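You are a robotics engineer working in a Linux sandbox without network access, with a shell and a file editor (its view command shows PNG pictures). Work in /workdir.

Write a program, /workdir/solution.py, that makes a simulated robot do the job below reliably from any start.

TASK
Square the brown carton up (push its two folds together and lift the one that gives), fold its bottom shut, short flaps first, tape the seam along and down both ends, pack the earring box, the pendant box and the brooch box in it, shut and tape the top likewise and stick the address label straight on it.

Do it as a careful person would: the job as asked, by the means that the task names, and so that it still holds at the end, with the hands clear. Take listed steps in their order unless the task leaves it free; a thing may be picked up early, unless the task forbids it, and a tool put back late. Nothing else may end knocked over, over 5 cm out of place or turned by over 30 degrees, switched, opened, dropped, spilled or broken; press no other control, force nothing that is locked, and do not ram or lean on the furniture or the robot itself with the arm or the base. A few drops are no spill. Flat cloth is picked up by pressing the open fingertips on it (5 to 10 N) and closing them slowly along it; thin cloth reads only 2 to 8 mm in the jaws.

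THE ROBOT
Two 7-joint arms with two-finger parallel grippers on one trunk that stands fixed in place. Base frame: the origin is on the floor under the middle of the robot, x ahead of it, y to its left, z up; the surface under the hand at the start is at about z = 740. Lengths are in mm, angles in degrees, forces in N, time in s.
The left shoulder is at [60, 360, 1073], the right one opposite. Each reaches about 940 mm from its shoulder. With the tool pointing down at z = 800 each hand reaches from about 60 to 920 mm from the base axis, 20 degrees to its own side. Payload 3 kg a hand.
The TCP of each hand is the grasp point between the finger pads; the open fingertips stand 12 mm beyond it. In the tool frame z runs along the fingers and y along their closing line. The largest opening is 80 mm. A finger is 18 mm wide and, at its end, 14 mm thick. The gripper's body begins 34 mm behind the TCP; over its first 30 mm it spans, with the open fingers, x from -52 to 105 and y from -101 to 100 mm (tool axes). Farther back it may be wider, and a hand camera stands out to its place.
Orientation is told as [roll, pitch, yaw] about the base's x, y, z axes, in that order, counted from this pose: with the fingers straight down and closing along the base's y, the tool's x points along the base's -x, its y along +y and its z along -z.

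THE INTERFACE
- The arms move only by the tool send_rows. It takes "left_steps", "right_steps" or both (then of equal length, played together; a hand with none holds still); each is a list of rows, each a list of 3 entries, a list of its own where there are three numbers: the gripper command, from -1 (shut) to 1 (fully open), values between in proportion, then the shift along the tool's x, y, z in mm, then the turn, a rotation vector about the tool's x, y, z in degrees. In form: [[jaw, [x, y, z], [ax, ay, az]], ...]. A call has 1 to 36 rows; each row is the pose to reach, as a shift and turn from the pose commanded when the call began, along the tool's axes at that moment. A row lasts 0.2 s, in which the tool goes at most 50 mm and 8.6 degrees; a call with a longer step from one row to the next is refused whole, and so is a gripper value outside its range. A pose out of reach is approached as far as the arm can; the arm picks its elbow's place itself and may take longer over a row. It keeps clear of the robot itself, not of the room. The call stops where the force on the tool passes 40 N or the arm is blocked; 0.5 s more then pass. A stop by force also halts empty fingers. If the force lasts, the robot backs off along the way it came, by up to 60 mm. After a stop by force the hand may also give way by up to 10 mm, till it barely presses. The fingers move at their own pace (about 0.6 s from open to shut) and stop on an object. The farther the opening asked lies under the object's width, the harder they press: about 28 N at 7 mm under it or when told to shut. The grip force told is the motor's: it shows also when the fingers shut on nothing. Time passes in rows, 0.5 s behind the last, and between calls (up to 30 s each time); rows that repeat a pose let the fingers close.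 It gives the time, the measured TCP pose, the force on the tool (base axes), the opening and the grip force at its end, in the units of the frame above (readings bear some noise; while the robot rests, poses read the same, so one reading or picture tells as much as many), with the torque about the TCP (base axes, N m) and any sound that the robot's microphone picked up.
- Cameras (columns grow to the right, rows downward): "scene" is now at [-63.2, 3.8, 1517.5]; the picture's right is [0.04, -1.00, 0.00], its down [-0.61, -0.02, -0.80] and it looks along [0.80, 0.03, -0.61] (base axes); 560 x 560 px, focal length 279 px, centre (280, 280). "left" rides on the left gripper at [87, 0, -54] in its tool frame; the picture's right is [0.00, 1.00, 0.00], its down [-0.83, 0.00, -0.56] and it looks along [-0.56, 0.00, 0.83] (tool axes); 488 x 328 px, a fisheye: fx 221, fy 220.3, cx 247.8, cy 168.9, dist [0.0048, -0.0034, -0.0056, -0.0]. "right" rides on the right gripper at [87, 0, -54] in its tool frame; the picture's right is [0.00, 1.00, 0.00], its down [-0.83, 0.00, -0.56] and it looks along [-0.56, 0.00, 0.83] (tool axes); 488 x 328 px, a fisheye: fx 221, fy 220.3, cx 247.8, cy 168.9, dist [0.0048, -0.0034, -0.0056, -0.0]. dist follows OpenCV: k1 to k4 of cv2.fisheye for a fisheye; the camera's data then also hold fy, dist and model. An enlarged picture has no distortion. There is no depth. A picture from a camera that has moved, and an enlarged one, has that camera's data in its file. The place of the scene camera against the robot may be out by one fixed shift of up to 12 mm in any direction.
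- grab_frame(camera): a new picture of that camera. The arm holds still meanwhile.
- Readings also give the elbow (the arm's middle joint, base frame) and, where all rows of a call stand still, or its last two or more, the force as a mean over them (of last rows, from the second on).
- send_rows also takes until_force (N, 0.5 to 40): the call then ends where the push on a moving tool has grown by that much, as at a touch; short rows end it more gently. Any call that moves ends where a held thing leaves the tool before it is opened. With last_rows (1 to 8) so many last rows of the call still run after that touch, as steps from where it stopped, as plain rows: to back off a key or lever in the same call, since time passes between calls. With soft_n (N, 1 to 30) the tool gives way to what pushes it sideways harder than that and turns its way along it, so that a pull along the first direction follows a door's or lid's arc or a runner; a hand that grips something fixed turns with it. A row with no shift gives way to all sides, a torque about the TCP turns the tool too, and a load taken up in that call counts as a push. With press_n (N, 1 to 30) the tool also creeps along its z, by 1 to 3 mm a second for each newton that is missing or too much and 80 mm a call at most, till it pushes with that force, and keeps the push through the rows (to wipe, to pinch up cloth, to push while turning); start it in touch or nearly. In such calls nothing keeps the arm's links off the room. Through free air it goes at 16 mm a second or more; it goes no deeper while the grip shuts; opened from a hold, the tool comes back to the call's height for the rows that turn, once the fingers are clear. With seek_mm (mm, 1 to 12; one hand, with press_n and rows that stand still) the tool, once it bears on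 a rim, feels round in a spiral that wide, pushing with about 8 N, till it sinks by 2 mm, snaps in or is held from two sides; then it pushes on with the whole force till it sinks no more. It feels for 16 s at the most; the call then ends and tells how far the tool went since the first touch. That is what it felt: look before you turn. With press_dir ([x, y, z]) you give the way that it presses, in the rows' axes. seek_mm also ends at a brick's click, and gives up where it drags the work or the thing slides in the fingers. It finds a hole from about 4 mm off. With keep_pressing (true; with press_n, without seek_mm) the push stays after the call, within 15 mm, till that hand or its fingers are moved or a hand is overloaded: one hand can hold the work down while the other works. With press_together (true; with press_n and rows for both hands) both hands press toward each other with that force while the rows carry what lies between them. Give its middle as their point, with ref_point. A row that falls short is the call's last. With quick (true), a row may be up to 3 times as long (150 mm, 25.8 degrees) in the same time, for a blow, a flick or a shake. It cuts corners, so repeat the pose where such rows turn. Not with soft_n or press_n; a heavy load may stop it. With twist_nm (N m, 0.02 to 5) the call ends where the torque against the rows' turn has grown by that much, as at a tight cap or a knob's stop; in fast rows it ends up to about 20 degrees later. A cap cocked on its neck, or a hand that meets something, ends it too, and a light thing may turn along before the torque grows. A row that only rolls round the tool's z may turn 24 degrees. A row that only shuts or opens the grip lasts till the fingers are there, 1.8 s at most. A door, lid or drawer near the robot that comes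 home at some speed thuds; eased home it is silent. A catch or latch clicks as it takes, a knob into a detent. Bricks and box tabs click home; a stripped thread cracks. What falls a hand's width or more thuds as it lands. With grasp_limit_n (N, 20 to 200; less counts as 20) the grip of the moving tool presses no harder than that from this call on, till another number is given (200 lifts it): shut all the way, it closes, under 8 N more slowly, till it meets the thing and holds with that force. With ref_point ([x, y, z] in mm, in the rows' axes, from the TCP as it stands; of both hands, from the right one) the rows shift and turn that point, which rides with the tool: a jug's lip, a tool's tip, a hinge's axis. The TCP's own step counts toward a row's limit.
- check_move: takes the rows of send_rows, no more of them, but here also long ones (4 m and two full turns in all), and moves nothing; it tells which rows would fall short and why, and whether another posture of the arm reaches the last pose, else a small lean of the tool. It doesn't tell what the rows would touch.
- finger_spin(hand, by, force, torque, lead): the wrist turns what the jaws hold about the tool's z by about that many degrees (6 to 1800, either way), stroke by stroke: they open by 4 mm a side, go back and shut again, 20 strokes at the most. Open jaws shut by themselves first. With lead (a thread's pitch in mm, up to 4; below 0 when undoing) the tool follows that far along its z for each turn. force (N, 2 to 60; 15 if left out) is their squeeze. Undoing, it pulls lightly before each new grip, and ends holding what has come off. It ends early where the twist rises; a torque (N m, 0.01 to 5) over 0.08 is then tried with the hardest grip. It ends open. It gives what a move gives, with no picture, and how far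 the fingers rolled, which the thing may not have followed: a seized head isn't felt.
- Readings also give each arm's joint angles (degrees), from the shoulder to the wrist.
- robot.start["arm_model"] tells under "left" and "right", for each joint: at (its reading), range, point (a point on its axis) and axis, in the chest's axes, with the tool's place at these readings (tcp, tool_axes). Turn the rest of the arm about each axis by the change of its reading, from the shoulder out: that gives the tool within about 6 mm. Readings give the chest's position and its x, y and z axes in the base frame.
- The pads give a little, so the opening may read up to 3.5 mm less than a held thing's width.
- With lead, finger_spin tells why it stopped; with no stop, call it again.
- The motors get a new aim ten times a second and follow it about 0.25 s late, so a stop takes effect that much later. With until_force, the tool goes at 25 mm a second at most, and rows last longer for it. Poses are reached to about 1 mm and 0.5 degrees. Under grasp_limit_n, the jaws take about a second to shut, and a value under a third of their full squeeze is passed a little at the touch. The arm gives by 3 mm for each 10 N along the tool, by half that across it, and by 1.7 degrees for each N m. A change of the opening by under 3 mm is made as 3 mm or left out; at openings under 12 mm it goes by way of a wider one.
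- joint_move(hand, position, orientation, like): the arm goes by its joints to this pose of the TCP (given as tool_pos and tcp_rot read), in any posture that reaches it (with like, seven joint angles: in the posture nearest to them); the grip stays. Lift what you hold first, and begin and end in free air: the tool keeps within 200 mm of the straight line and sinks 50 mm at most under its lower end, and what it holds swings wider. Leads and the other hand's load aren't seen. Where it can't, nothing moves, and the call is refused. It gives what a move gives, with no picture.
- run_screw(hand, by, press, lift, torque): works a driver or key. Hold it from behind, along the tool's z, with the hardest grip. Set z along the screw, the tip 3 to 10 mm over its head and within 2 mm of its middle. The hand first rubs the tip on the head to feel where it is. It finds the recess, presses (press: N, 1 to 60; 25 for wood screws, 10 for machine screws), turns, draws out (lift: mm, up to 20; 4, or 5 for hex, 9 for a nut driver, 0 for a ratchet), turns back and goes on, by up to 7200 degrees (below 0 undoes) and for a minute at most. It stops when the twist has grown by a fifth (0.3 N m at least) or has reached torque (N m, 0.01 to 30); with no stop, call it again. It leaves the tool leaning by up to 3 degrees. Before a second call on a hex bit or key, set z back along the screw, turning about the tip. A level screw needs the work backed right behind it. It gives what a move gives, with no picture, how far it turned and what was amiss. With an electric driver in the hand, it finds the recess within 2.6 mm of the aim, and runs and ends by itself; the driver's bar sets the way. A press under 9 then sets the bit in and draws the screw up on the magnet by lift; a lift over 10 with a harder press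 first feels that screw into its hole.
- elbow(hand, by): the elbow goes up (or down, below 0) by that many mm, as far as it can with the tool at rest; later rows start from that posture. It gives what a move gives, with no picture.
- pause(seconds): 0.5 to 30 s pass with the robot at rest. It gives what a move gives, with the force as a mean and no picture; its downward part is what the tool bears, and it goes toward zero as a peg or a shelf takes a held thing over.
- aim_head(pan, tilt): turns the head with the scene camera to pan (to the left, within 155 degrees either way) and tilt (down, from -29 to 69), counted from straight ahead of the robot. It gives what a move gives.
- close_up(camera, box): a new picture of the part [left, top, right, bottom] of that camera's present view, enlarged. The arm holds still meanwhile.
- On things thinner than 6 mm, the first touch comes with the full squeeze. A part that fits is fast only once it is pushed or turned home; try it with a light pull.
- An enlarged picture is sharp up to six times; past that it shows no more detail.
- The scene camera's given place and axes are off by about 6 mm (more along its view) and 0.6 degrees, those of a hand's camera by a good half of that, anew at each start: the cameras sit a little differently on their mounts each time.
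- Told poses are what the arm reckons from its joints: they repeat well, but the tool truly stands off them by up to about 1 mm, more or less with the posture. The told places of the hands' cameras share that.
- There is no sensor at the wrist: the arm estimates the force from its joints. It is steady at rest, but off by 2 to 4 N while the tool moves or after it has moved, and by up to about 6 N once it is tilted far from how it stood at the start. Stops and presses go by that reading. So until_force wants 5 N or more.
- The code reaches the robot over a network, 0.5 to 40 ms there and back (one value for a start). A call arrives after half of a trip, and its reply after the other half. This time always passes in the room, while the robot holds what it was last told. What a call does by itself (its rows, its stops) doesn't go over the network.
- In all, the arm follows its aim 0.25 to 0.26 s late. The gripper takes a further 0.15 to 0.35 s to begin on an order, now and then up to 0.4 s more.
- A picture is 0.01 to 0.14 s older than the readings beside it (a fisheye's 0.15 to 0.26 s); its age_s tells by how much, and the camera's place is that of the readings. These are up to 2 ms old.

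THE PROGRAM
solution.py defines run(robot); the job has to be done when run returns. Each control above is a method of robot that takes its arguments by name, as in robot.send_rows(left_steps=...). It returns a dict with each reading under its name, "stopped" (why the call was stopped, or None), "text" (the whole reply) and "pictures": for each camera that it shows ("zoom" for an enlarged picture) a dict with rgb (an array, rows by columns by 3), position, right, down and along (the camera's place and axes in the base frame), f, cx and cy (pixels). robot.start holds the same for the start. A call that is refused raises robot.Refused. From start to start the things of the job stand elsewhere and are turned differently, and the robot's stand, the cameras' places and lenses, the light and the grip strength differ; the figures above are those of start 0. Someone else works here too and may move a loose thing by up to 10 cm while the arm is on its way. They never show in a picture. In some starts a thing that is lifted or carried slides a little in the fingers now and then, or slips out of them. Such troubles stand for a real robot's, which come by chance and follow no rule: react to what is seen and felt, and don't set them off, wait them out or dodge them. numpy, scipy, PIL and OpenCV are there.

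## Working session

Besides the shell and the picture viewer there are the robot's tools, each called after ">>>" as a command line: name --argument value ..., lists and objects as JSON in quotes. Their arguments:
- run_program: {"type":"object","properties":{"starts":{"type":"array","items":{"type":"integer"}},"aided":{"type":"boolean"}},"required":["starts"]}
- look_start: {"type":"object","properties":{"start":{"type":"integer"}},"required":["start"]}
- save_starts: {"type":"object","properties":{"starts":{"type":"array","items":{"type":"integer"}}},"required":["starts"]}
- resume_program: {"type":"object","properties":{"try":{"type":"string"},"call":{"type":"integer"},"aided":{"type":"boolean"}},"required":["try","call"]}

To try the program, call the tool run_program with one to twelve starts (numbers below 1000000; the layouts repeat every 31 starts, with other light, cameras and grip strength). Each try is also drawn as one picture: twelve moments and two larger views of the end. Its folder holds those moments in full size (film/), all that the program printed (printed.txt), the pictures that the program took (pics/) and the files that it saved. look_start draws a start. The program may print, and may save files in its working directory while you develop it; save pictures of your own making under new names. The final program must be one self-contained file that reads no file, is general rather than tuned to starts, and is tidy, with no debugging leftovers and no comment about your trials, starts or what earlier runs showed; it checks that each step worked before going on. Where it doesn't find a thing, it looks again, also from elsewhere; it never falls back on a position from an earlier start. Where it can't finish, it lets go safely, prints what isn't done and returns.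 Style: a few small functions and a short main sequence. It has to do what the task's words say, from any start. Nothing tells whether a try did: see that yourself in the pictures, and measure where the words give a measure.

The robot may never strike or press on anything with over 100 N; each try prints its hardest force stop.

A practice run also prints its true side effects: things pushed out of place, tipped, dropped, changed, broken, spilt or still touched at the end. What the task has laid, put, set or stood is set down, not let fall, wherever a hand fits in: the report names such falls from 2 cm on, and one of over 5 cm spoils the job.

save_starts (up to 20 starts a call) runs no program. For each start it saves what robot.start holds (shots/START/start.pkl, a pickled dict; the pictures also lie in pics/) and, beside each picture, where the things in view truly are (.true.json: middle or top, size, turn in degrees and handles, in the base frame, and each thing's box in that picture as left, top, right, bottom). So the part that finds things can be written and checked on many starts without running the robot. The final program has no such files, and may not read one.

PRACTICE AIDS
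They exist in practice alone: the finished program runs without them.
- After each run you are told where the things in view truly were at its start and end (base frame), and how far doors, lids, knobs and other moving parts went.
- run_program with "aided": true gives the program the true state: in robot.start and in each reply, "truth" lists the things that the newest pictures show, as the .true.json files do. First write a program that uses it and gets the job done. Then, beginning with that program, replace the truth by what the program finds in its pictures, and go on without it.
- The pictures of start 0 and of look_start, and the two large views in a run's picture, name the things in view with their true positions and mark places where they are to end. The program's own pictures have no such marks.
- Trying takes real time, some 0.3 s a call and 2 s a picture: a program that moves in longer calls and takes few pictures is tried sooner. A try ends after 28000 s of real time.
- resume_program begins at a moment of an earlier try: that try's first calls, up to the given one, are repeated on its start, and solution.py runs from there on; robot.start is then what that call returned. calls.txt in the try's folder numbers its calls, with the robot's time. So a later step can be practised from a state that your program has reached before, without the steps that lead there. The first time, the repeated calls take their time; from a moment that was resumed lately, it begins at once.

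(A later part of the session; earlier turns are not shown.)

```bash
cd /workdir && ls && wc -l dev/p*.py && cat final.sh mp.sh && grep -n "plan\|trouble\|Trouble" runs/092_start211/log.txt | head -60
```

```text
all.png
brief.py
cl.sh
dev
dev_ctx10
dev_ctx11
dev_ctx12
dev_ctx13
dev_ctx14
dev_ctx5
dev_ctx6
dev_ctx9
final.sh
jumps.py
last.sh
log.txt
m.png
m1.png
mk.sh
mont.py
mp.sh
pics
prof.py
runs
shots
sol_v1.py
solution.py
start0
summ.py
t5_1.txt
t5_2.txt
t5_3.txt
t5_a.txt
t5_b.txt
tp.py
tr.py
z.sh
  234 dev/p0_core.py
  461 dev/p1_see.py
  353 dev/p2_do.py
  237 dev/p3_box.py
  233 dev/p4_job.py
 1518 total
#!/bin/bash
cd /workdir/dev; cat p0_core.py p1_see.py p2_do.py p3_box.py p4_job.py > /workdir/solution.py; python3 -c "exec(open('/workdir/solution.py').read())"
#!/bin/bash
cd /workdir/dev; cat p0_core.py p1_see.py p2_do.py p3_box.py p4_job.py aid.py "$@" > /workdir/solution.py; python3 -c "exec(open('/workdir/solution.py').read())"
24:   plan [0, 0, 6] pull bro l1/35 [781 116  74]; carr bro l2/0 [625 271  90];
35:   plan [0, 0, 6] pull bro l1/35 [785 118  74]; carr bro l2/0 [625 271  90];
46:   plan [0, 0, 5] pull bro l1/35 [790 122  75]; carr bro l2/0 [625 271  90];
57:   plan [0, 0, 5] pull bro l1/35 [795 125  75]; carr bro l2/0 [625 271  90];
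68:   plan [0, 0, 5] pull bro l1/35 [793  90  74]; carr bro r3/45 [625 271  90];
79:   plan [0, 0, 5] pull bro l1/35 [794  83  73]; carr bro r3/45 [625 271  90];
90:   plan [0, 0, 6] pull bro l1/35 [792 112  74]; carr bro l2/0 [625 271  90];
101:   plan [0, 0, 5] pull bro l1/35 [794 115  74]; carr bro l2/0 [625 271  90];
112:   plan [0, 0, 5] pull bro l1/35 [799 117  74]; carr bro l2/0 [625 271  90];
123:   plan [0, 0, 5] pull bro l1/35 [799 123  73]; carr bro l2/0 [625 271  90];
134:   plan [0, 0, 5] pull bro l1/35 [799 129  72]; carr bro l2/0 [625 271  90];
145:   plan [0, 0, 5] pull bro l1/35 [805  60  72]; carr bro r3/45 [625 271  90];
164:   plan [0, 0, 3] carr bro r3/45 [625 271  90];
180:   plan [0, 0, 0]
190:   plan [0, 0, 0]
201:   plan [0, 0, 0]
233:   plan [0, 0, 0]
310:   plan [0, 0, 0]
338:   plan [0, 0, 0]
350:   plan [0, 0, 0]
369:   plan [0, 0]
387:   plan [0]
```

```bash
cd /workdir && cat dev/p4_job.py
```

```text
# --------------------------------------------------------------------- job

def near(carton, goal, mm, degrees):
    return np.linalg.norm(carton.O - goal.O) < mm and abs(wrap(bearing(carton.X) - bearing(goal.X), 180)) < degrees


class Job:
    """The steps. Each begins and ends with the hands parked and the carton just seen."""

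    def __init__(self, robot):
        self.arms = Arms(robot)
        self.eyes = Eyes(self.arms)
        self.carton = place(700, -200, -90)     # the middle of the first search
        self.angles = [2]                       # of its walls while it lies, then of its upper flaps
        self.places = None
        self.boxes = dict.fromkeys(BOXES, vec(0, 0, 0))     # those still on the table
        self.gun_home = None        # where the tape gun is to be put back
        self.gun_drawn = 0          # by how much it was drawn into reach

    def do(self, step):
        """Tries a step until its checks hold."""
        for tries in range(6):
            try:
                if tries:
                    self.let_go()
                    self.look()
                return step()
            except (Stopped, self.arms.robot.Refused) as trouble:
                reason = trouble
        raise Failed(reason)

    def let_go(self):
        """Backs both hands off, puts what they carry back where it was and parks them."""
        arms = self.arms
        for hand in (RIGHT, LEFT):      # the left one is what holds the carton still
            if hand not in arms.source or arms.now[hand + '_gripper_force'] < 3 or arms.width(hand) < 10:
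                arms.grip(hand, arms.width(hand) + 12)
            arms.attempt({hand: shifted(arms.aim[hand], -arms.aim[hand].R[:, 2] * 50)}, 8)
        for hand, pose in list(arms.source.items()):
            put_down(arms, hand, pose, 1000)
        arms.park()

    def look(self, carton=None, angles=None):
        """Parks the hands and finds the carton, which is expected as given or as last seen."""
        self.arms.park()
        carton = carton or self.carton
        find = self.eyes.lying if carton.O[2] == TABLE else self.eyes.standing
        self.carton, self.angles = find(carton, self.angles if angles is None else angles)

    def look_round(self):
        self.look()
        check(self.eyes.calibrate(self.carton), 'the cameras do not agree')
        self.eyes.find_table()
        check(self.eyes.label(), 'the label is not to be seen')
        self.places = Places(self.eyes.table, self.eyes.gun())
        self.look()

    def arrange_boxes(self, zone):
        """Moves boxes until none is in the zone and each can be picked up for packing."""
        for _ in range(12):
            for name, at in self.eyes.boxes(self.boxes).items():
                off = at - self.boxes[name]
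                if np.hypot(*off[:2]) > 4 or abs(wrap(off[2], 90)) > 5:     # less is noise: keep the plan
                    self.boxes[name] = at
            layout = Layout(self.arms, self.eyes.table, self.eyes.feeder, carton_shape(self.carton, self.angles),
                            self.places.packing, zone, next(iter(self.boxes)))
            moves = layout.plan(self.boxes)
            if not moves:
                return layout
            act, name, grip, to = moves[0]
            act(self.arms, self.eyes, name, self.boxes[name], grip, to)
            self.boxes[name] = to
            self.look()
        raise Stopped('the boxes do not come out of the way')

    def make_room(self, *more):
        flat = self.carton if self.carton.O[2] == TABLE else self.places.flat
        self.arrange_boxes(np.vstack([self.places.work_zone(flat), *more]))

    def bring_near(self):
        """One hand fetches the flat carton, two set it straight."""
        goal = self.places.flat
        for spots, mm, degrees in (({RIGHT: 75}, 25, 90), ({LEFT: -75, RIGHT: 190}, 8, 3)):
            if not near(self.carton, goal, mm, degrees):
                self.make_room()
                drag_flat(self.arms, self.carton, goal, spots)
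                self.look(goal)
            check(near(self.carton, goal, mm + 5, degrees + 1), 'the flat carton does not follow the fingers')

    def open_up(self):
        self.make_room()
        if self.angles[0] < 15:
            raise_fold(self.arms, self.carton)
            self.look()
        check(self.angles[0] > 15, 'the fold does not rise')

    def square_up(self):
        if self.angles[0] < 58:
            break_creases(self.arms, self.carton, self.angles[0])
            self.look()
        check(self.angles[0] > 58, 'the walls spring back')

    def stand(self):
        x, y, _ = self.carton.O
        self.make_room(region(x - 35, x + 35, y, y + 245))      # under the left hand, wherever the carton has slid
        stand_up(self.arms, self.carton, self.angles[0], self.places.across.O[:2])
        self.look(self.places.across, [0] * 4)

    def shut_short_flaps(self):
        fold_short_flaps(self.arms, self.carton)
        self.look(None, [self.angles[0], 88, self.angles[2], 88])
        check(min(self.angles[1::2]) > 78, 'the short flaps spring back')

    def turn_to(self, goal):
        swivel(self.arms, self.carton, self.angles, goal)
        self.look(goal, [np.mean(self.angles[::2]), np.mean(self.angles[1::2])] * 2)
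        check(near(self.carton, goal, 20, 6), 'the carton does not turn')

    def turn_seam_ahead(self):
        self.turn_to(self.places.ahead(self.carton.O[2]))

    def shut_long_flaps(self):
        fold_long_flaps(self.arms, self.carton, max(0, -min(self.angles[::2])))
        self.look(None, [42, 90, 42, 90])
        check(min(self.angles[::2]) > 33, 'the long flaps spring back')

    def take_gun(self):
        gun = self.eyes.gun()
        if not within_reach(RIGHT, on_gun(gun)):
            slide_gun(self.arms, gun, 45)
            self.gun_drawn += 45
            gun = self.eyes.gun()
        self.gun_home = self.gun_home or on_gun(gun)
        take(self.arms, RIGHT, on_gun(gun), 0, 22, -gun.X * 10)     # one finger braces the gun at its roll

    def lay_gun_down(self):
        self.arms.move({RIGHT: self.gun_home._replace(p=vec(620, self.gun_home.p[1], 1000), jaw=0)}, 25)
        put_down(self.arms, RIGHT, self.gun_home, 0)
        self.gun_home = None
        self.arms.park()

    def tape(self):
        if not self.eyes.taped(self.carton):
            self.take_gun()
            self.carton, self.angles = self.eyes.standing(self.carton, self.angles)
            hold_long_flaps(self.arms, self.carton)
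            bring_gun(self.arms, self.carton)
            tape_seam(self.arms, self.carton)
            tape_near_end(self.arms, self.carton)
            self.lay_gun_down()
            check(self.eyes.taped(self.carton), 'the tape does not run along the seam and down the end')
        self.look(None, [])

    def put_gun_back(self):
        if self.gun_home:       # it has slipped out of the fingers on its way there
            self.take_gun()
            self.lay_gun_down()
        if self.gun_drawn:
            slide_gun(self.arms, self.eyes.gun(), -self.gun_drawn)
            self.arms.park()

    def turn_upright(self):
        self.make_room()
        flip(self.arms, self.carton)
        self.look(self.carton._replace(O=vec(*self.carton.O[:2], RIM_UPRIGHT)), [0] * 4)

    def open_wide(self):
        spread_long_flaps(self.arms, self.carton)
        self.look(None, [-46, 0, -46, 0])
        check(max(self.angles[::2]) < -35, 'the long flaps spring back')

    def turn_for_packing(self):
        self.make_room()
        self.turn_to(self.places.packing)

    def pack(self, name):
        if not near(self.carton, self.places.packing, 20, 6):
            self.turn_for_packing()
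        grip = next(self.arrange_boxes(self.places.packing_zone()).packing_grips(name, self.boxes), None)
        if not grip:
            self.turn_seam_ahead()
            raise Stopped(f'the {name} cannot be got at')
        take_box(self.arms, self.eyes, name, self.boxes[name], grip)
        self.arms.shift(LEFT, UP * 190, 25)
        self.carton, self.angles = self.eyes.standing(self.carton, self.angles)
        lower_in(self.arms, self.carton, name, grip)
        del self.boxes[name]
        self.look()

    def put_label_on(self):
        if not self.eyes.label_on(self.carton):
            label = self.eyes.label()
            if label:
                take_label(self.arms, label)
            else:       # it has stayed on a finger
                self.arms.grip(LEFT, 0)
            lay_label(self.arms, self.carton)
            self.look()
            check(self.eyes.label_on(self.carton), 'the label is not on the carton')

    def press_label(self):
        label = self.eyes.label_on(self.carton)
        check(label, 'the label is not on the carton')
        dab_label(self.arms, label)
        self.look()
        label = self.eyes.label_on(self.carton)
        if not (label and near(label, self.carton, 60, 5)):
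            raise Failed('the label does not lie straight on the carton')


def run(robot):
    job = Job(robot)
    shut = [job.shut_short_flaps, job.turn_seam_ahead, job.shut_long_flaps]
    stages = {'square the carton up': [job.look_round, job.bring_near, job.open_up, job.square_up, job.stand],
              'fold the bottom shut': shut,
              'tape the bottom': [job.tape],
              'pack the boxes': [job.turn_upright, job.open_wide, *(partial(job.pack, name) for name in BOXES)],
              'fold the top shut': shut,
              'tape the top': [job.tape],
              'stick the label on': [job.put_label_on, job.press_label],
              'put the tape gun back': [job.put_gun_back]}
    for n, steps in enumerate(stages.values()):
        try:
            for step in steps:
                job.do(step)
        except (Failed, robot.Refused) as trouble:
            print(f'Stopped because {trouble}. Not done:', ', '.join(list(stages)[n:]))
            with suppress(Failed, robot.Refused):
                job.let_go()
            return
    print('The carton is packed, taped and labelled.')
```

```bash
cd /workdir && cat dev/p3_box.py
```

```text
# ------------------------------------------------------------------- boxes

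CUBE_EDGES = np.array([p for p in product(np.linspace(-1, 1, 7), repeat=3) if np.sort(np.abs(p))[1] == 1])
CARRIES = [Grip(hand, quarter, tilt, 6 - tilt / 8) for hand, tilt, quarter in product(SIDE, (0, 25, 45), range(4))]
PULLS = (0, 10), (2, 10), (0, 42), (1, 35), (3, 35)     # the camera's quarter and the fingers' tilt


def box_shape(name, at):
    return box_form(name)(*at)


def feeder_shape(label):
    return np.vstack([cuboid_shape(size, FEEDER_TOP, *(label.O + label.X * behind)[:2], bearing(label.X))
                      for size, behind in (((122, 120, 75), 26), ((114, 76, 20), 0))])


def region(x0, x1, y0, y1, top=TABLE + 30):
    return cuboid_shape((x1 - x0, y1 - y0, 300), top, (x0 + x1) / 2, (y0 + y1) / 2, 0)


def gap(one, other):
    """The least distance between two shapes up to 20 mm, below 0 where they overlap."""
    other = other[(distance(other, one[:, 3]).T < np.linalg.norm(one[:, 4], axis=1) + 20).any(axis=1)]
    return min(distance(a, (CUBE_EDGES * b[:, None, 4] @ b[:, :3] + b[:, None, 3]).reshape(-1, 3)).min(initial=20)
               for a, b in ((one, other), (other, one)))


def on_box(name, at, grip, slack=22, up=0):
    """The hand's pose at a box, its fingers slack mm wider than the box."""
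    size, camera = BOXES[name], heading(at[2] + 90 * grip.quarter)
    return Pose(vec(*at[:2], TABLE + size[2] + up - grip.depth),
                axes(leaning(camera, grip.tilt), camera), size[1 - grip.quarter % 2] + slack)


def shoulder_to_wrist(hand, pose):
    return pose.p - pose.R[:, 2] * 210 - vec(60, SIDE[hand] * 360, 1073)


def within_reach(hand, pose):
    arm = shoulder_to_wrist(hand, pose)
    return np.linalg.norm(arm) < 785 and -15 < SIDE[hand] * (swing_and_twist(hand, pose.R)[3] - bearing(arm)) < 280


def wrist_shape(hand, pose):
    """The housing of the wrist, which stands out from the tool's axis towards the shoulder."""
    R = axes(pose.R[:, 2], -shoulder_to_wrist(hand, pose))
    return block(pose.p + R @ vec(88, 0, -210), (55, 100, 55), R)[None]


def pulling(name, at, grip, up):
    """Shut fingers that lean away from their shoulder, their tips up mm over the box's lid."""
    away = bearing(at[:2] - (60, SIDE[grip.hand] * 360))
    R = axes(leaning(heading(away), grip.tilt), heading(away + 90 * grip.quarter))
    lowest = vec(-9, -13.5, -12) * np.sign(R[2].round(2))
    return Pose(vec(*at[:2], TABLE + BOXES[name][2] + up) - heading(away) * 12 - R @ lowest, R, 0)


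class Places:
    """Where the carton is worked on: far enough onto the table not to tip, and within both hands' reach."""

    def __init__(self, table, gun):
        x, further = table.front + 100, table.front - 530
        y = max(-180 + .8 * further, gun.O[1] + max(0, -110 * gun.X[1]) + 390)
        self.flat = place(x - 10, y, -90)
        self.across = place(x + 10, y, -90, RIM_BOTTOM_UP)
        self.ahead = partial(place, x, y, -4 - further / 6)
        self.packing = place(x - 38, -98 + 1.4 * further, -90, RIM_UPRIGHT)

    def packing_zone(self):
        x, y, _ = self.packing.O
        return region(0, x + 85, y - 145, y + 115)

    def work_zone(self, flat):
        """What has to be free of boxes: the way of the flat carton, the work places and the left hand's room."""
        x, y, _ = self.flat.O
        ways = [lying_shape(at, flat.O[1] + (y - flat.O[1]) * k, bearing(flat.X) * (1 - k) - 90 * k)
                for at, k in ((flat.O[0], 0), (x, 0), (x, .5))]
        lean, packing = self.ahead().Y[0], self.packing.O
        return np.vstack([*ways, region(0, x + 145, -600, y + 125), region(0, x + 110 + 180 * lean, y, y + 200),
                          region(0, x + 60, y, y + 250), region(0, packing[0] + 145, y, packing[1] + 145)])


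class Layout:
    """Plans how to get the boxes out of a zone and to where they can be picked up for packing."""

    def __init__(self, arms, table, feeder, carton, packing, zone, first):
        self.arms, self.table, self.zone, self.first = arms, table, zone, first
        fixed = [feeder, region(table.front + 400, 1200, -600, 600, 1000)]
        self.now = np.vstack([*fixed, carton])
        self.later = np.vstack([*fixed, standing_shape(RIM_UPRIGHT, *packing.O[:2], -90, 0, -46, 0, -46, 0)])

    def possible(self, name, at, grips, obstacles):
        """Those of the grips that the box fits into, that touch nothing else and that the arm can reach."""
        for grip in grips:
            pose, lifted = on_box(name, at, grip), on_box(name, at, grip, up=50)
            if pose.jaw <= 80 and within_reach(grip.hand, pose):
                shapes = [hand_shape(pose), hand_shape(lifted), wrist_shape(grip.hand, pose),
                          moved(box_shape(name, at), np.eye(3), UP * 50)]
                way = [shifted(pose, UP * 100), pose]
                if gap(np.vstack(shapes), obstacles) > 6 and self.arms.reaches(grip.hand, way):
                    yield grip

    def at_packing(self, name, boxes):
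        """What will stand about when it is this box's turn to be packed."""
        order = list(BOXES)
        return np.vstack([self.later] + [box_shape(other, boxes[other]) for other in order[order.index(name) + 1:]
                                         if other in boxes])

    def packing_grips(self, name, boxes):
        grips = [Grip(LEFT, quarter, PACKING_TILT, 4 * (name != next(iter(BOXES)))) for quarter in (0, 2, 1, 3)]
        return self.possible(name, boxes[name], grips, self.at_packing(name, boxes))

    def fault(self, name, boxes):
        """0 for a box that is ready to be packed, 1 if it can be readied in its turn, 2 if not, 3 in the zone.

        3 more if it has to be moved now and no grip can get at it.
        """
        at = boxes[name]
        if gap(box_shape(name, at), self.zone) < 0:
            fault = 3
        elif any(self.packing_grips(name, boxes)):
            return 0
        elif name != self.first and any(self.possible(name, at, CARRIES, self.at_packing(name, boxes))):
            return 1
        else:
            fault = 2
        return fault + 3 * (not any(self.carrying_grips(name, boxes)))

    def faults(self, boxes):
        return sum(self.fault(name, boxes) for name in boxes)

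    def obstacles(self, name, boxes):
        return np.vstack([self.now] + [box_shape(*other) for other in boxes.items() if other[0] != name])

    def spots(self, name, boxes):
        """Free places and turns for a box, those with room about them and far to the left first."""
        front, left = self.table
        off_table = region(0, 1200, left, 900), region(0, front, -600, 900)
        taken = np.vstack([self.obstacles(name, boxes), self.zone, *off_table])
        grid = np.array([(x, y, TABLE + 15) for x in range(front + 40, 830, 10) for y in range(left - 40, -60, -10)])
        room = distance(taken, grid).min(axis=1)
        for n in np.argsort(-np.minimum(room, 42) - grid[:, 1] / 20 + grid[:, 0] / 200):
            turned = (vec(*grid[n, :2], yaw) for yaw in (0, 90, 180, 270, 45, 135, 225, 315) if room[n] > 32)
            yield from (at for at in turned if gap(box_shape(name, at), taken) > 10)

    def carrying_grips(self, name, boxes):
        return self.possible(name, boxes[name], CARRIES, self.obstacles(name, boxes))

    def carries(self, boxes, perfect):
        """Each box, grip and new place that lessen the faults, or leave none that the box has a part in."""
        faults = self.faults(boxes)
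        for name in boxes:
            grips = list(self.carrying_grips(name, boxes))
            without = self.faults({other: at for other, at in boxes.items() if other != name})
            for to in self.spots(name, boxes) if grips and without < faults else ():
                for grip in self.possible(name, to, grips, self.obstacles(name, boxes)):
                    if self.faults({**boxes, name: to}) > (without if perfect else faults - 1):
                        break
                    yield Move(carry_box, name, grip, to), [on_box(name, at, grip, up=up)
                                                            for at in (boxes[name], to) for up in (80, 0, 80)]

    def pulls(self, boxes, names, most):
        """Each way to slide one of the named boxes that leaves at most so many faults, the best first."""
        found = []
        for far, name, way in product((70, 35), names, (150, 180, 120, 210, 90, 240)):
            path, obstacles = boxes[name] + np.linspace(0, far, 5)[:, None] * heading(way), self.obstacles(name, boxes)
            if (path[-1][0] > self.table.front + 50 and path[-1][1] < self.table.left - 50
                    and gap(np.vstack([box_shape(name, at) for at in path[1:]]), obstacles) > 2):
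                faults = self.faults({**boxes, name: path[-1]})
                for (quarter, tilt), hand in product(PULLS if faults <= most else (), SIDE):
                    grip = Grip(hand, quarter, tilt, 0)
                    hands = [pulling(name, at, grip, 0) for at in path]
                    if within_reach(hand, hands[0]) and gap(np.vstack([*map(hand_shape, hands)]), obstacles) > 5:
                        move = Move(pull_box, name, grip, path[-1])
                        found.append((faults, move, [shifted(hands[0], UP * 80), *hands]))
        yield from (pull[1:] for pull in sorted(found, key=lambda pull: pull[0]))

    def next_move(self, boxes):
        """The best move that the arm can make, or None."""
        faults, walled_in = self.faults(boxes), [name for name, at in boxes.items() if self.fault(name, {name: at}) > 3]
        for kind in (self.pulls(boxes, walled_in, faults + 1), self.carries(boxes, True), self.carries(boxes, False),
                     self.pulls(boxes, boxes, faults - 1)) if faults else ():
            for move, way in islice(kind, 25):
                if self.arms.reaches(move.grip.hand, way):
                    return move
        return None

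    def plan(self, boxes):
        """The moves that leave the fewest faults, over all orders of taking the boxes."""
        plans = [(self.faults(boxes), [])]
        for order in permutations(boxes):
            state, moves = {name: boxes[name] for name in order}, []
            while len(moves) < 8 and (move := self.next_move(state)):
                state[move.name] = move.to
                moves.append(move)
            if not self.faults(state):
                return moves
            plans.append((self.faults(state), moves))
        return min(plans, key=lambda plan: (plan[0], len(plan[1])))[1]


def take_box(arms, eyes, name, at, grip):
    """Looks again from just above the box, takes it and lifts it off the table."""
    arms.travel({grip.hand: on_box(name, at, grip, up=60)}, 980)
    at = eyes.box_below(grip.hand, name, at)
    pose = on_box(name, at, grip)
    take(arms, grip.hand, pose, pose.jaw - 24.5, pose.jaw - 23)


def carry_box(arms, eyes, name, at, grip, to):
    take_box(arms, eyes, name, at, grip)
    put_down(arms, grip.hand, on_box(name, to, grip), 870)


def pull_box(arms, eyes, name, at, grip, to):
    """Slides a box that no grip can get at along the table, under the fingertips."""
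    arms.travel({grip.hand: pulling(name, at, grip, 50)}, 980)
    eyes.box_below(grip.hand, name, at)
    arms.move({grip.hand: pulling(name, at, grip, 12)}, 15)
    arms.move({grip.hand: pulling(name, at, grip, -3)}, 3)
    arms.move({grip.hand: [pulling(name, to, grip, -3), pulling(name, to, grip, 40)]}, 8)


def lower_in(arms, carton, name, grip):
    """Stacks the held box in the middle of the carton, clear of the short flaps' sweep. The seam lies across."""
    floor = TABLE + CARD + sum(BOXES[other][2] for other in list(BOXES)[:list(BOXES).index(name)])
    at = vec(*(carton.O - carton.Y * 10)[:2], bearing(-carton.Y) - 90 * grip.quarter)

    def hand(bottom, slack=-2.5):
        return on_box(name, at, grip, slack, bottom - TABLE)
    arms.move({LEFT: arms.route(LEFT, hand(RIM_UPRIGHT + 40), RIM_UPRIGHT + 125)}, 25)
    arms.move({LEFT: hand(floor + 25)}, 10, until_force=12)
    arms.attempt({LEFT: hand(floor + 1.5)}, 4, until_force=10)
    arms.grip(LEFT, hand(floor, 14).jaw)
    arms.move({LEFT: hand(RIM_UPRIGHT + 60, 14)}, 12)
```

```bash
cd /workdir && sed -n 1,60p runs/092_start211/log.txt; ls runs/092_start211 runs/092_start211/film | head -50; ls runs/092_start211/pics | head -50
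```

```text
== #0 look_round t=0 04:18:31
#1 park:3 lF[-1 0 0]w80 rF[0 1 0]w80  bro:698,-102,742/-77/0 ear:682,225,755/-7/0 pen:688,338,754/-88/0 bro:841,82,756/75/0 add:828,275,815/-69/0 red:767,-522,769/7/0   
   see #2 s lying [ 713 -109  -78    4] 0.26,0.75 err [14.6 -6.7 -1. ]
#3 calibrate:8 lF[-1 0 0]w80 rF[-1 2 -1]w80 Lw=2 bro:698,-102,742/-77/0 ear:682,225,755/-7/0 pen:688,338,754/-88/0 bro:841,82,756/75/0 add:828,275,815/-69/0   
#6 calibrate:8 lF[-1 0 -1]w80 rF[-1 2 1]w80 Lw=2 bro:698,-102,742/-77/0 ear:682,225,755/-7/0 pen:688,338,754/-88/0 bro:841,82,756/75/0 add:828,275,815/-69/0 red:767,-522,769/7/0   
#9 calibrate:8 lF[-1 1 -1]w80 rF[-2 1 1]w80 Lw=2 bro:698,-102,742/-77/0 ear:682,225,755/-7/0 pen:688,338,754/-88/0 bro:841,82,756/75/0 add:828,275,815/-69/0   
#12 park:3 lF[-1 2 -2]w80 rF[0 1 0]w80  bro:698,-102,742/-77/0 ear:682,225,755/-7/0 pen:688,338,754/-88/0 bro:841,82,756/75/0 add:828,275,815/-69/0 red:767,-522,769/7/0   
#13 calibrate:8 lF[0 1 -2]w80 rF[0 0 1]w80 Lw=2 bro:698,-102,742/-77/0 ear:682,225,755/-7/0 pen:688,338,754/-88/0 bro:841,82,756/75/0 add:828,275,815/-69/0 red:767,-522,769/7/0   
#16 calibrate:8 lF[-1 1 -2]w80 rF[1 3 0]w80 Lw=2 bro:698,-102,742/-77/0 ear:682,225,755/-7/0 pen:688,338,754/-88/0 bro:841,82,756/75/0 add:828,275,815/-69/0   
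#19 park:3 lF[0 0 -2]w80 rF[-1 3 0]w80  bro:698,-102,742/-77/0 ear:682,225,755/-7/0 pen:688,338,754/-88/0 bro:841,82,756/75/0 add:828,275,815/-69/0 red:767,-522,769/7/0   
   calibrated True 0.89 [-0.0, 5.2, -6.0, -0.0, 0.4, 0.1] [0.9, -1.5, -0.5, -0.3, -0.2, -0.3] [-1.7, -0.6, 0.2, 0.1, -0.1, 0.0]
   see #22 s address label [831 275  21] 0.47,0.92 err [2.7 0.1 0.1]
#23 gun:3 lF[0 0 -2]w80 rF[0 1 0]w52  bro:698,-102,742/-77/0 ear:682,225,755/-7/0 pen:688,338,754/-88/0 bro:841,82,756/75/0 add:828,275,815/-69/0 red:767,-522,769/7/0   
   see #25 r red tape gun [ 767 -525    7]  err [-0.1 -3.1  0.3]
#26 gun:6 lF[0 0 -1]w80 rF[0 1 -1]w52  bro:698,-102,742/-77/0 ear:682,225,755/-7/0 pen:688,338,754/-88/0 bro:841,82,756/75/0 add:828,275,815/-69/0 red:767,-522,769/7/0   
   see #28 r red tape gun [ 768 -525    7]  err [ 0.7 -3.5 -0.2]
#29 park:3 lF[0 1 -1]w80 rF[0 0 -1]w80  bro:698,-102,742/-77/0 ear:682,225,755/-7/0 pen:688,338,754/-88/0 bro:841,82,756/75/0 add:828,275,815/-69/0 red:767,-522,769/7/0   
   see #30 s lying [ 699 -102  -78    2] 0.77 err [ 0.5 -0.  -0.7]
   table Table(front=585, left=411) [ 675. -136.  740.]
== #30 bring_near t=57 04:20:00
   see #31 s earring box [684 225 172]  err [ 1.5  0.2 -0.5]
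   see #31 s pendant box [690 338   2]  err [ 1.7 -0.2  0.3]
   see #31 s brooch box [842  81  75]  err [ 1.1 -0.5 -0.2]
   plan [0, 0, 6] pull bro l1/35 [781 116  74]; carr bro l2/0 [625 271  90];
#60 pull_box:2 lF[-1 3 0]w0 rF[0 2 0]w80 Lw=2 bro:698,-102,742/-77/0 ear:682,225,755/-7/0 pen:688,338,754/-88/0 bro:841,82,756/75/0 add:828,275,815/-69/0   
   see #62 l brooch box [839  81  75] 0.91 err [-1.7 -1.3  0.2]
#63 pull_box:4 lF[-3 2 0]w0 rF[0 2 0]w80 Lw=2 bro:698,-102,742/-77/0 ear:682,225,755/-7/0 pen:688,338,754/-88/0 bro:841,82,756/75/0 add:828,275,815/-69/0   
#64 pull_box:5 lF[-3 3 7]w0 rF[0 2 0]w80 Lw=2 bro:698,-102,742/-77/0 ear:682,225,755/-7/0 pen:688,338,754/-88/0 bro:841,82,756/75/0 add:828,275,815/-69/0   
#65 pull_box:6 lF[1 2 -1]w0 rF[0 2 0]w80 Lw=2 bro:698,-102,742/-77/0 ear:682,225,755/-7/0 pen:688,338,754/-88/0 bro:845,84,756/75/0 add:828,275,815/-69/0   
#66 park:3 lF[1 0 -1]w80 rF[-2 1 -2]w80  bro:698,-102,742/-77/0 ear:682,225,755/-7/0 pen:688,338,754/-88/0 bro:845,84,756/75/0 add:828,275,815/-69/0 red:767,-522,769/7/0   
   see #67 s lying [ 699 -102  -78    2] 0.78 err [ 0.6  0.  -0.7]
   see #68 s earring box [684 225  83]  err [ 1.5  0.2 -0.5]
   see #68 s pendant box [690 338   2]  err [ 1.8 -0.2  0.3]
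   see #68 s brooch box [846  84  75]  err [ 0.7 -0.  -0. ]
   plan [0, 0, 6] pull bro l1/35 [785 118  74]; carr bro l2/0 [625 271  90];
#85 pull_box:2 lF[-1 1 0]w0 rF[0 1 -1]w80 Lw=2 bro:698,-102,742/-77/0 ear:682,225,755/-7/0 pen:688,338,754/-88/0 bro:845,84,756/75/0 add:828,275,815/-69/0   
   see #87 l brooch box [843  83  75] 0.90 err [-1.9 -0.6  0.1]
#88 pull_box:4 lF[-2 1 2]w0 rF[0 1 -1]w80 Lw=2 bro:698,-102,742/-77/0 ear:682,225,755/-7/0 pen:688,338,754/-88/0 bro:845,84,756/75/0 add:828,275,815/-69/0   
#89 pull_box:5 lF[-2 2 6]w0 rF[0 1 -1]w80 Lw=2 bro:698,-102,742/-77/0 ear:682,225,755/-7/0 pen:688,338,754/-88/0 bro:845,84,756/75/0 add:828,275,815/-69/0   
#90 pull_box:6 lF[0 3 -1]w0 rF[-1 1 -1]w80 Lw=2 bro:698,-102,742/-77/0 ear:682,225,755/-7/0 pen:688,338,754/-88/0 bro:850,88,756/75/0 add:828,275,815/-69/0   
#91 park:3 lF[0 -1 -1]w80 rF[0 2 -1]w80  bro:698,-102,742/-77/0 ear:682,225,755/-7/0 pen:688,338,754/-88/0 bro:850,88,756/75/0 add:828,275,815/-69/0 red:767,-522,769/7/0   
   see #92 s lying [ 699 -102  -78    2] 0.77 err [ 0.7  0.  -0.7]
   see #93 s earring box [684 225  83]  err [ 1.5  0.2 -0.5]
   see #93 s pendant box [690 338   2]  err [ 1.8 -0.2  0.4]
   see #93 s brooch box [851  88  75]  err [ 1.  -0.2  0.4]
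   plan [0, 0, 5] pull bro l1/35 [790 122  75]; carr bro l2/0 [625 271  90];
#107 pull_box:2 lF[0 2 -1]w0 rF[-1 1 -1]w80 Lw=2 bro:698,-102,742/-77/0 ear:682,225,755/-7/0 pen:688,338,754/-88/0 bro:850,88,756/75/0 add:828,275,815/-69/0   
   see #109 l brooch box [848  88  76] 0.89 err [-1.9 -0.5  0.8]
#110 pull_box:4 lF[0 3 -1]w0 rF[0 1 -2]w80 Lw=2 bro:698,-102,742/-77/0 ear:682,225,755/-7/0 pen:688,338,754/-88/0 bro:850,88,756/75/0 add:828,275,815/-69/0   
#111 pull_box:5 lF[-2 2 7]w0 rF[0 1 -2]w80 Lw=2 bro:698,-102,742/-77/0 ear:682,225,755/-7/0 pen:688,338,754/-88/0 bro:850,88,756/75/0 add:828,275,815/-69/0   
#112 pull_box:6 lF[0 2 -1]w0 rF[0 1 -1]w80 Lw=2 bro:698,-102,742/-77/0 ear:682,225,755/-7/0 pen:688,338,754/-88/0 bro:855,91,756/76/0 add:828,275,815/-69/0   
#113 park:3 lF[0 1 -1]w80 rF[0 1 0]w80  bro:698,-102,742/-77/0 ear:682,225,755/-7/0 pen:688,338,754/-88/0 bro:855,91,756/76/0 add:828,275,815/-69/0 red:767,-522,769/7/0   
   see #114 s lying [ 699 -102  -78    2] 0.77 err [ 0.7 -0.  -0.7]
   see #115 s earring box [684 225  82]  err [ 1.6  0.2 -0.5]
   see #115 s pendant box [690 338   2]  err [ 1.8 -0.2  0.3]
   see #115 s brooch box [856  90  76]  err [ 0.9 -0.7 -0.2]
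   plan [0, 0, 5] pull bro l1/35 [795 125  75]; carr bro l2/0 [625 271  90];
#128 pull_box:2 lF[0 2 -1]w0 rF[0 3 -2]w80 Lw=2 bro:698,-102,742/-77/0 ear:682,225,755/-7/0 pen:688,338,754/-88/0 bro:855,91,756/76/0 add:828,275,815/-69/0   
   see #130 l brooch box [853  90  76] 0.89 err [-2.  -1.2  0.1]
#131 pull_box:4 lF[-1 2 0]w0 rF[0 3 -2]w80 Lw=2 bro:698,-102,742/-77/0 ear:682,225,755/-7/0 pen:688,338,754/-88/0 bro:855,91,756/76/0 add:828,275,815/-69/0   
runs/092_start211:
calls.txt
film
film.png
log.txt
pics
printed.txt
solution.py
views.pkl

runs/092_start211/film:
00_0s.png
01_47s.png
02_88s.png
03_127s.png
04_194s.png
05_274s.png
06_443s.png
07_623s.png
08_814s.png
09_961s.png
10_1124s.png
11_1264s.png
000_left.json
000_left.png
000_right.json
000_right.png
000_scene.json
000_scene.png
002_zoom.json
002_zoom.png
006_right.json
006_right.png
010_right.json
010_right.png
014_right.json
014_right.png
019_left.json
019_left.png
023_left.json
023_left.png
025_zoom.json
025_zoom.png
026_zoom.json
026_zoom.png
028_zoom.json
028_zoom.png
031_right.json
031_right.png
035_right.json
035_right.png
037_zoom.json
037_zoom.png
038_zoom.json
038_zoom.png
071_left.json
071_left.png
078_zoom.json
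078_zoom.png
079_zoom.json
079_zoom.png
100_left.json
100_left.png
107_zoom.json
107_zoom.png
108_zoom.json
108_zoom.png
126_left.json
126_left.png
132_zoom.json
132_zoom.png
133_zoom.json
133_zoom.png
```

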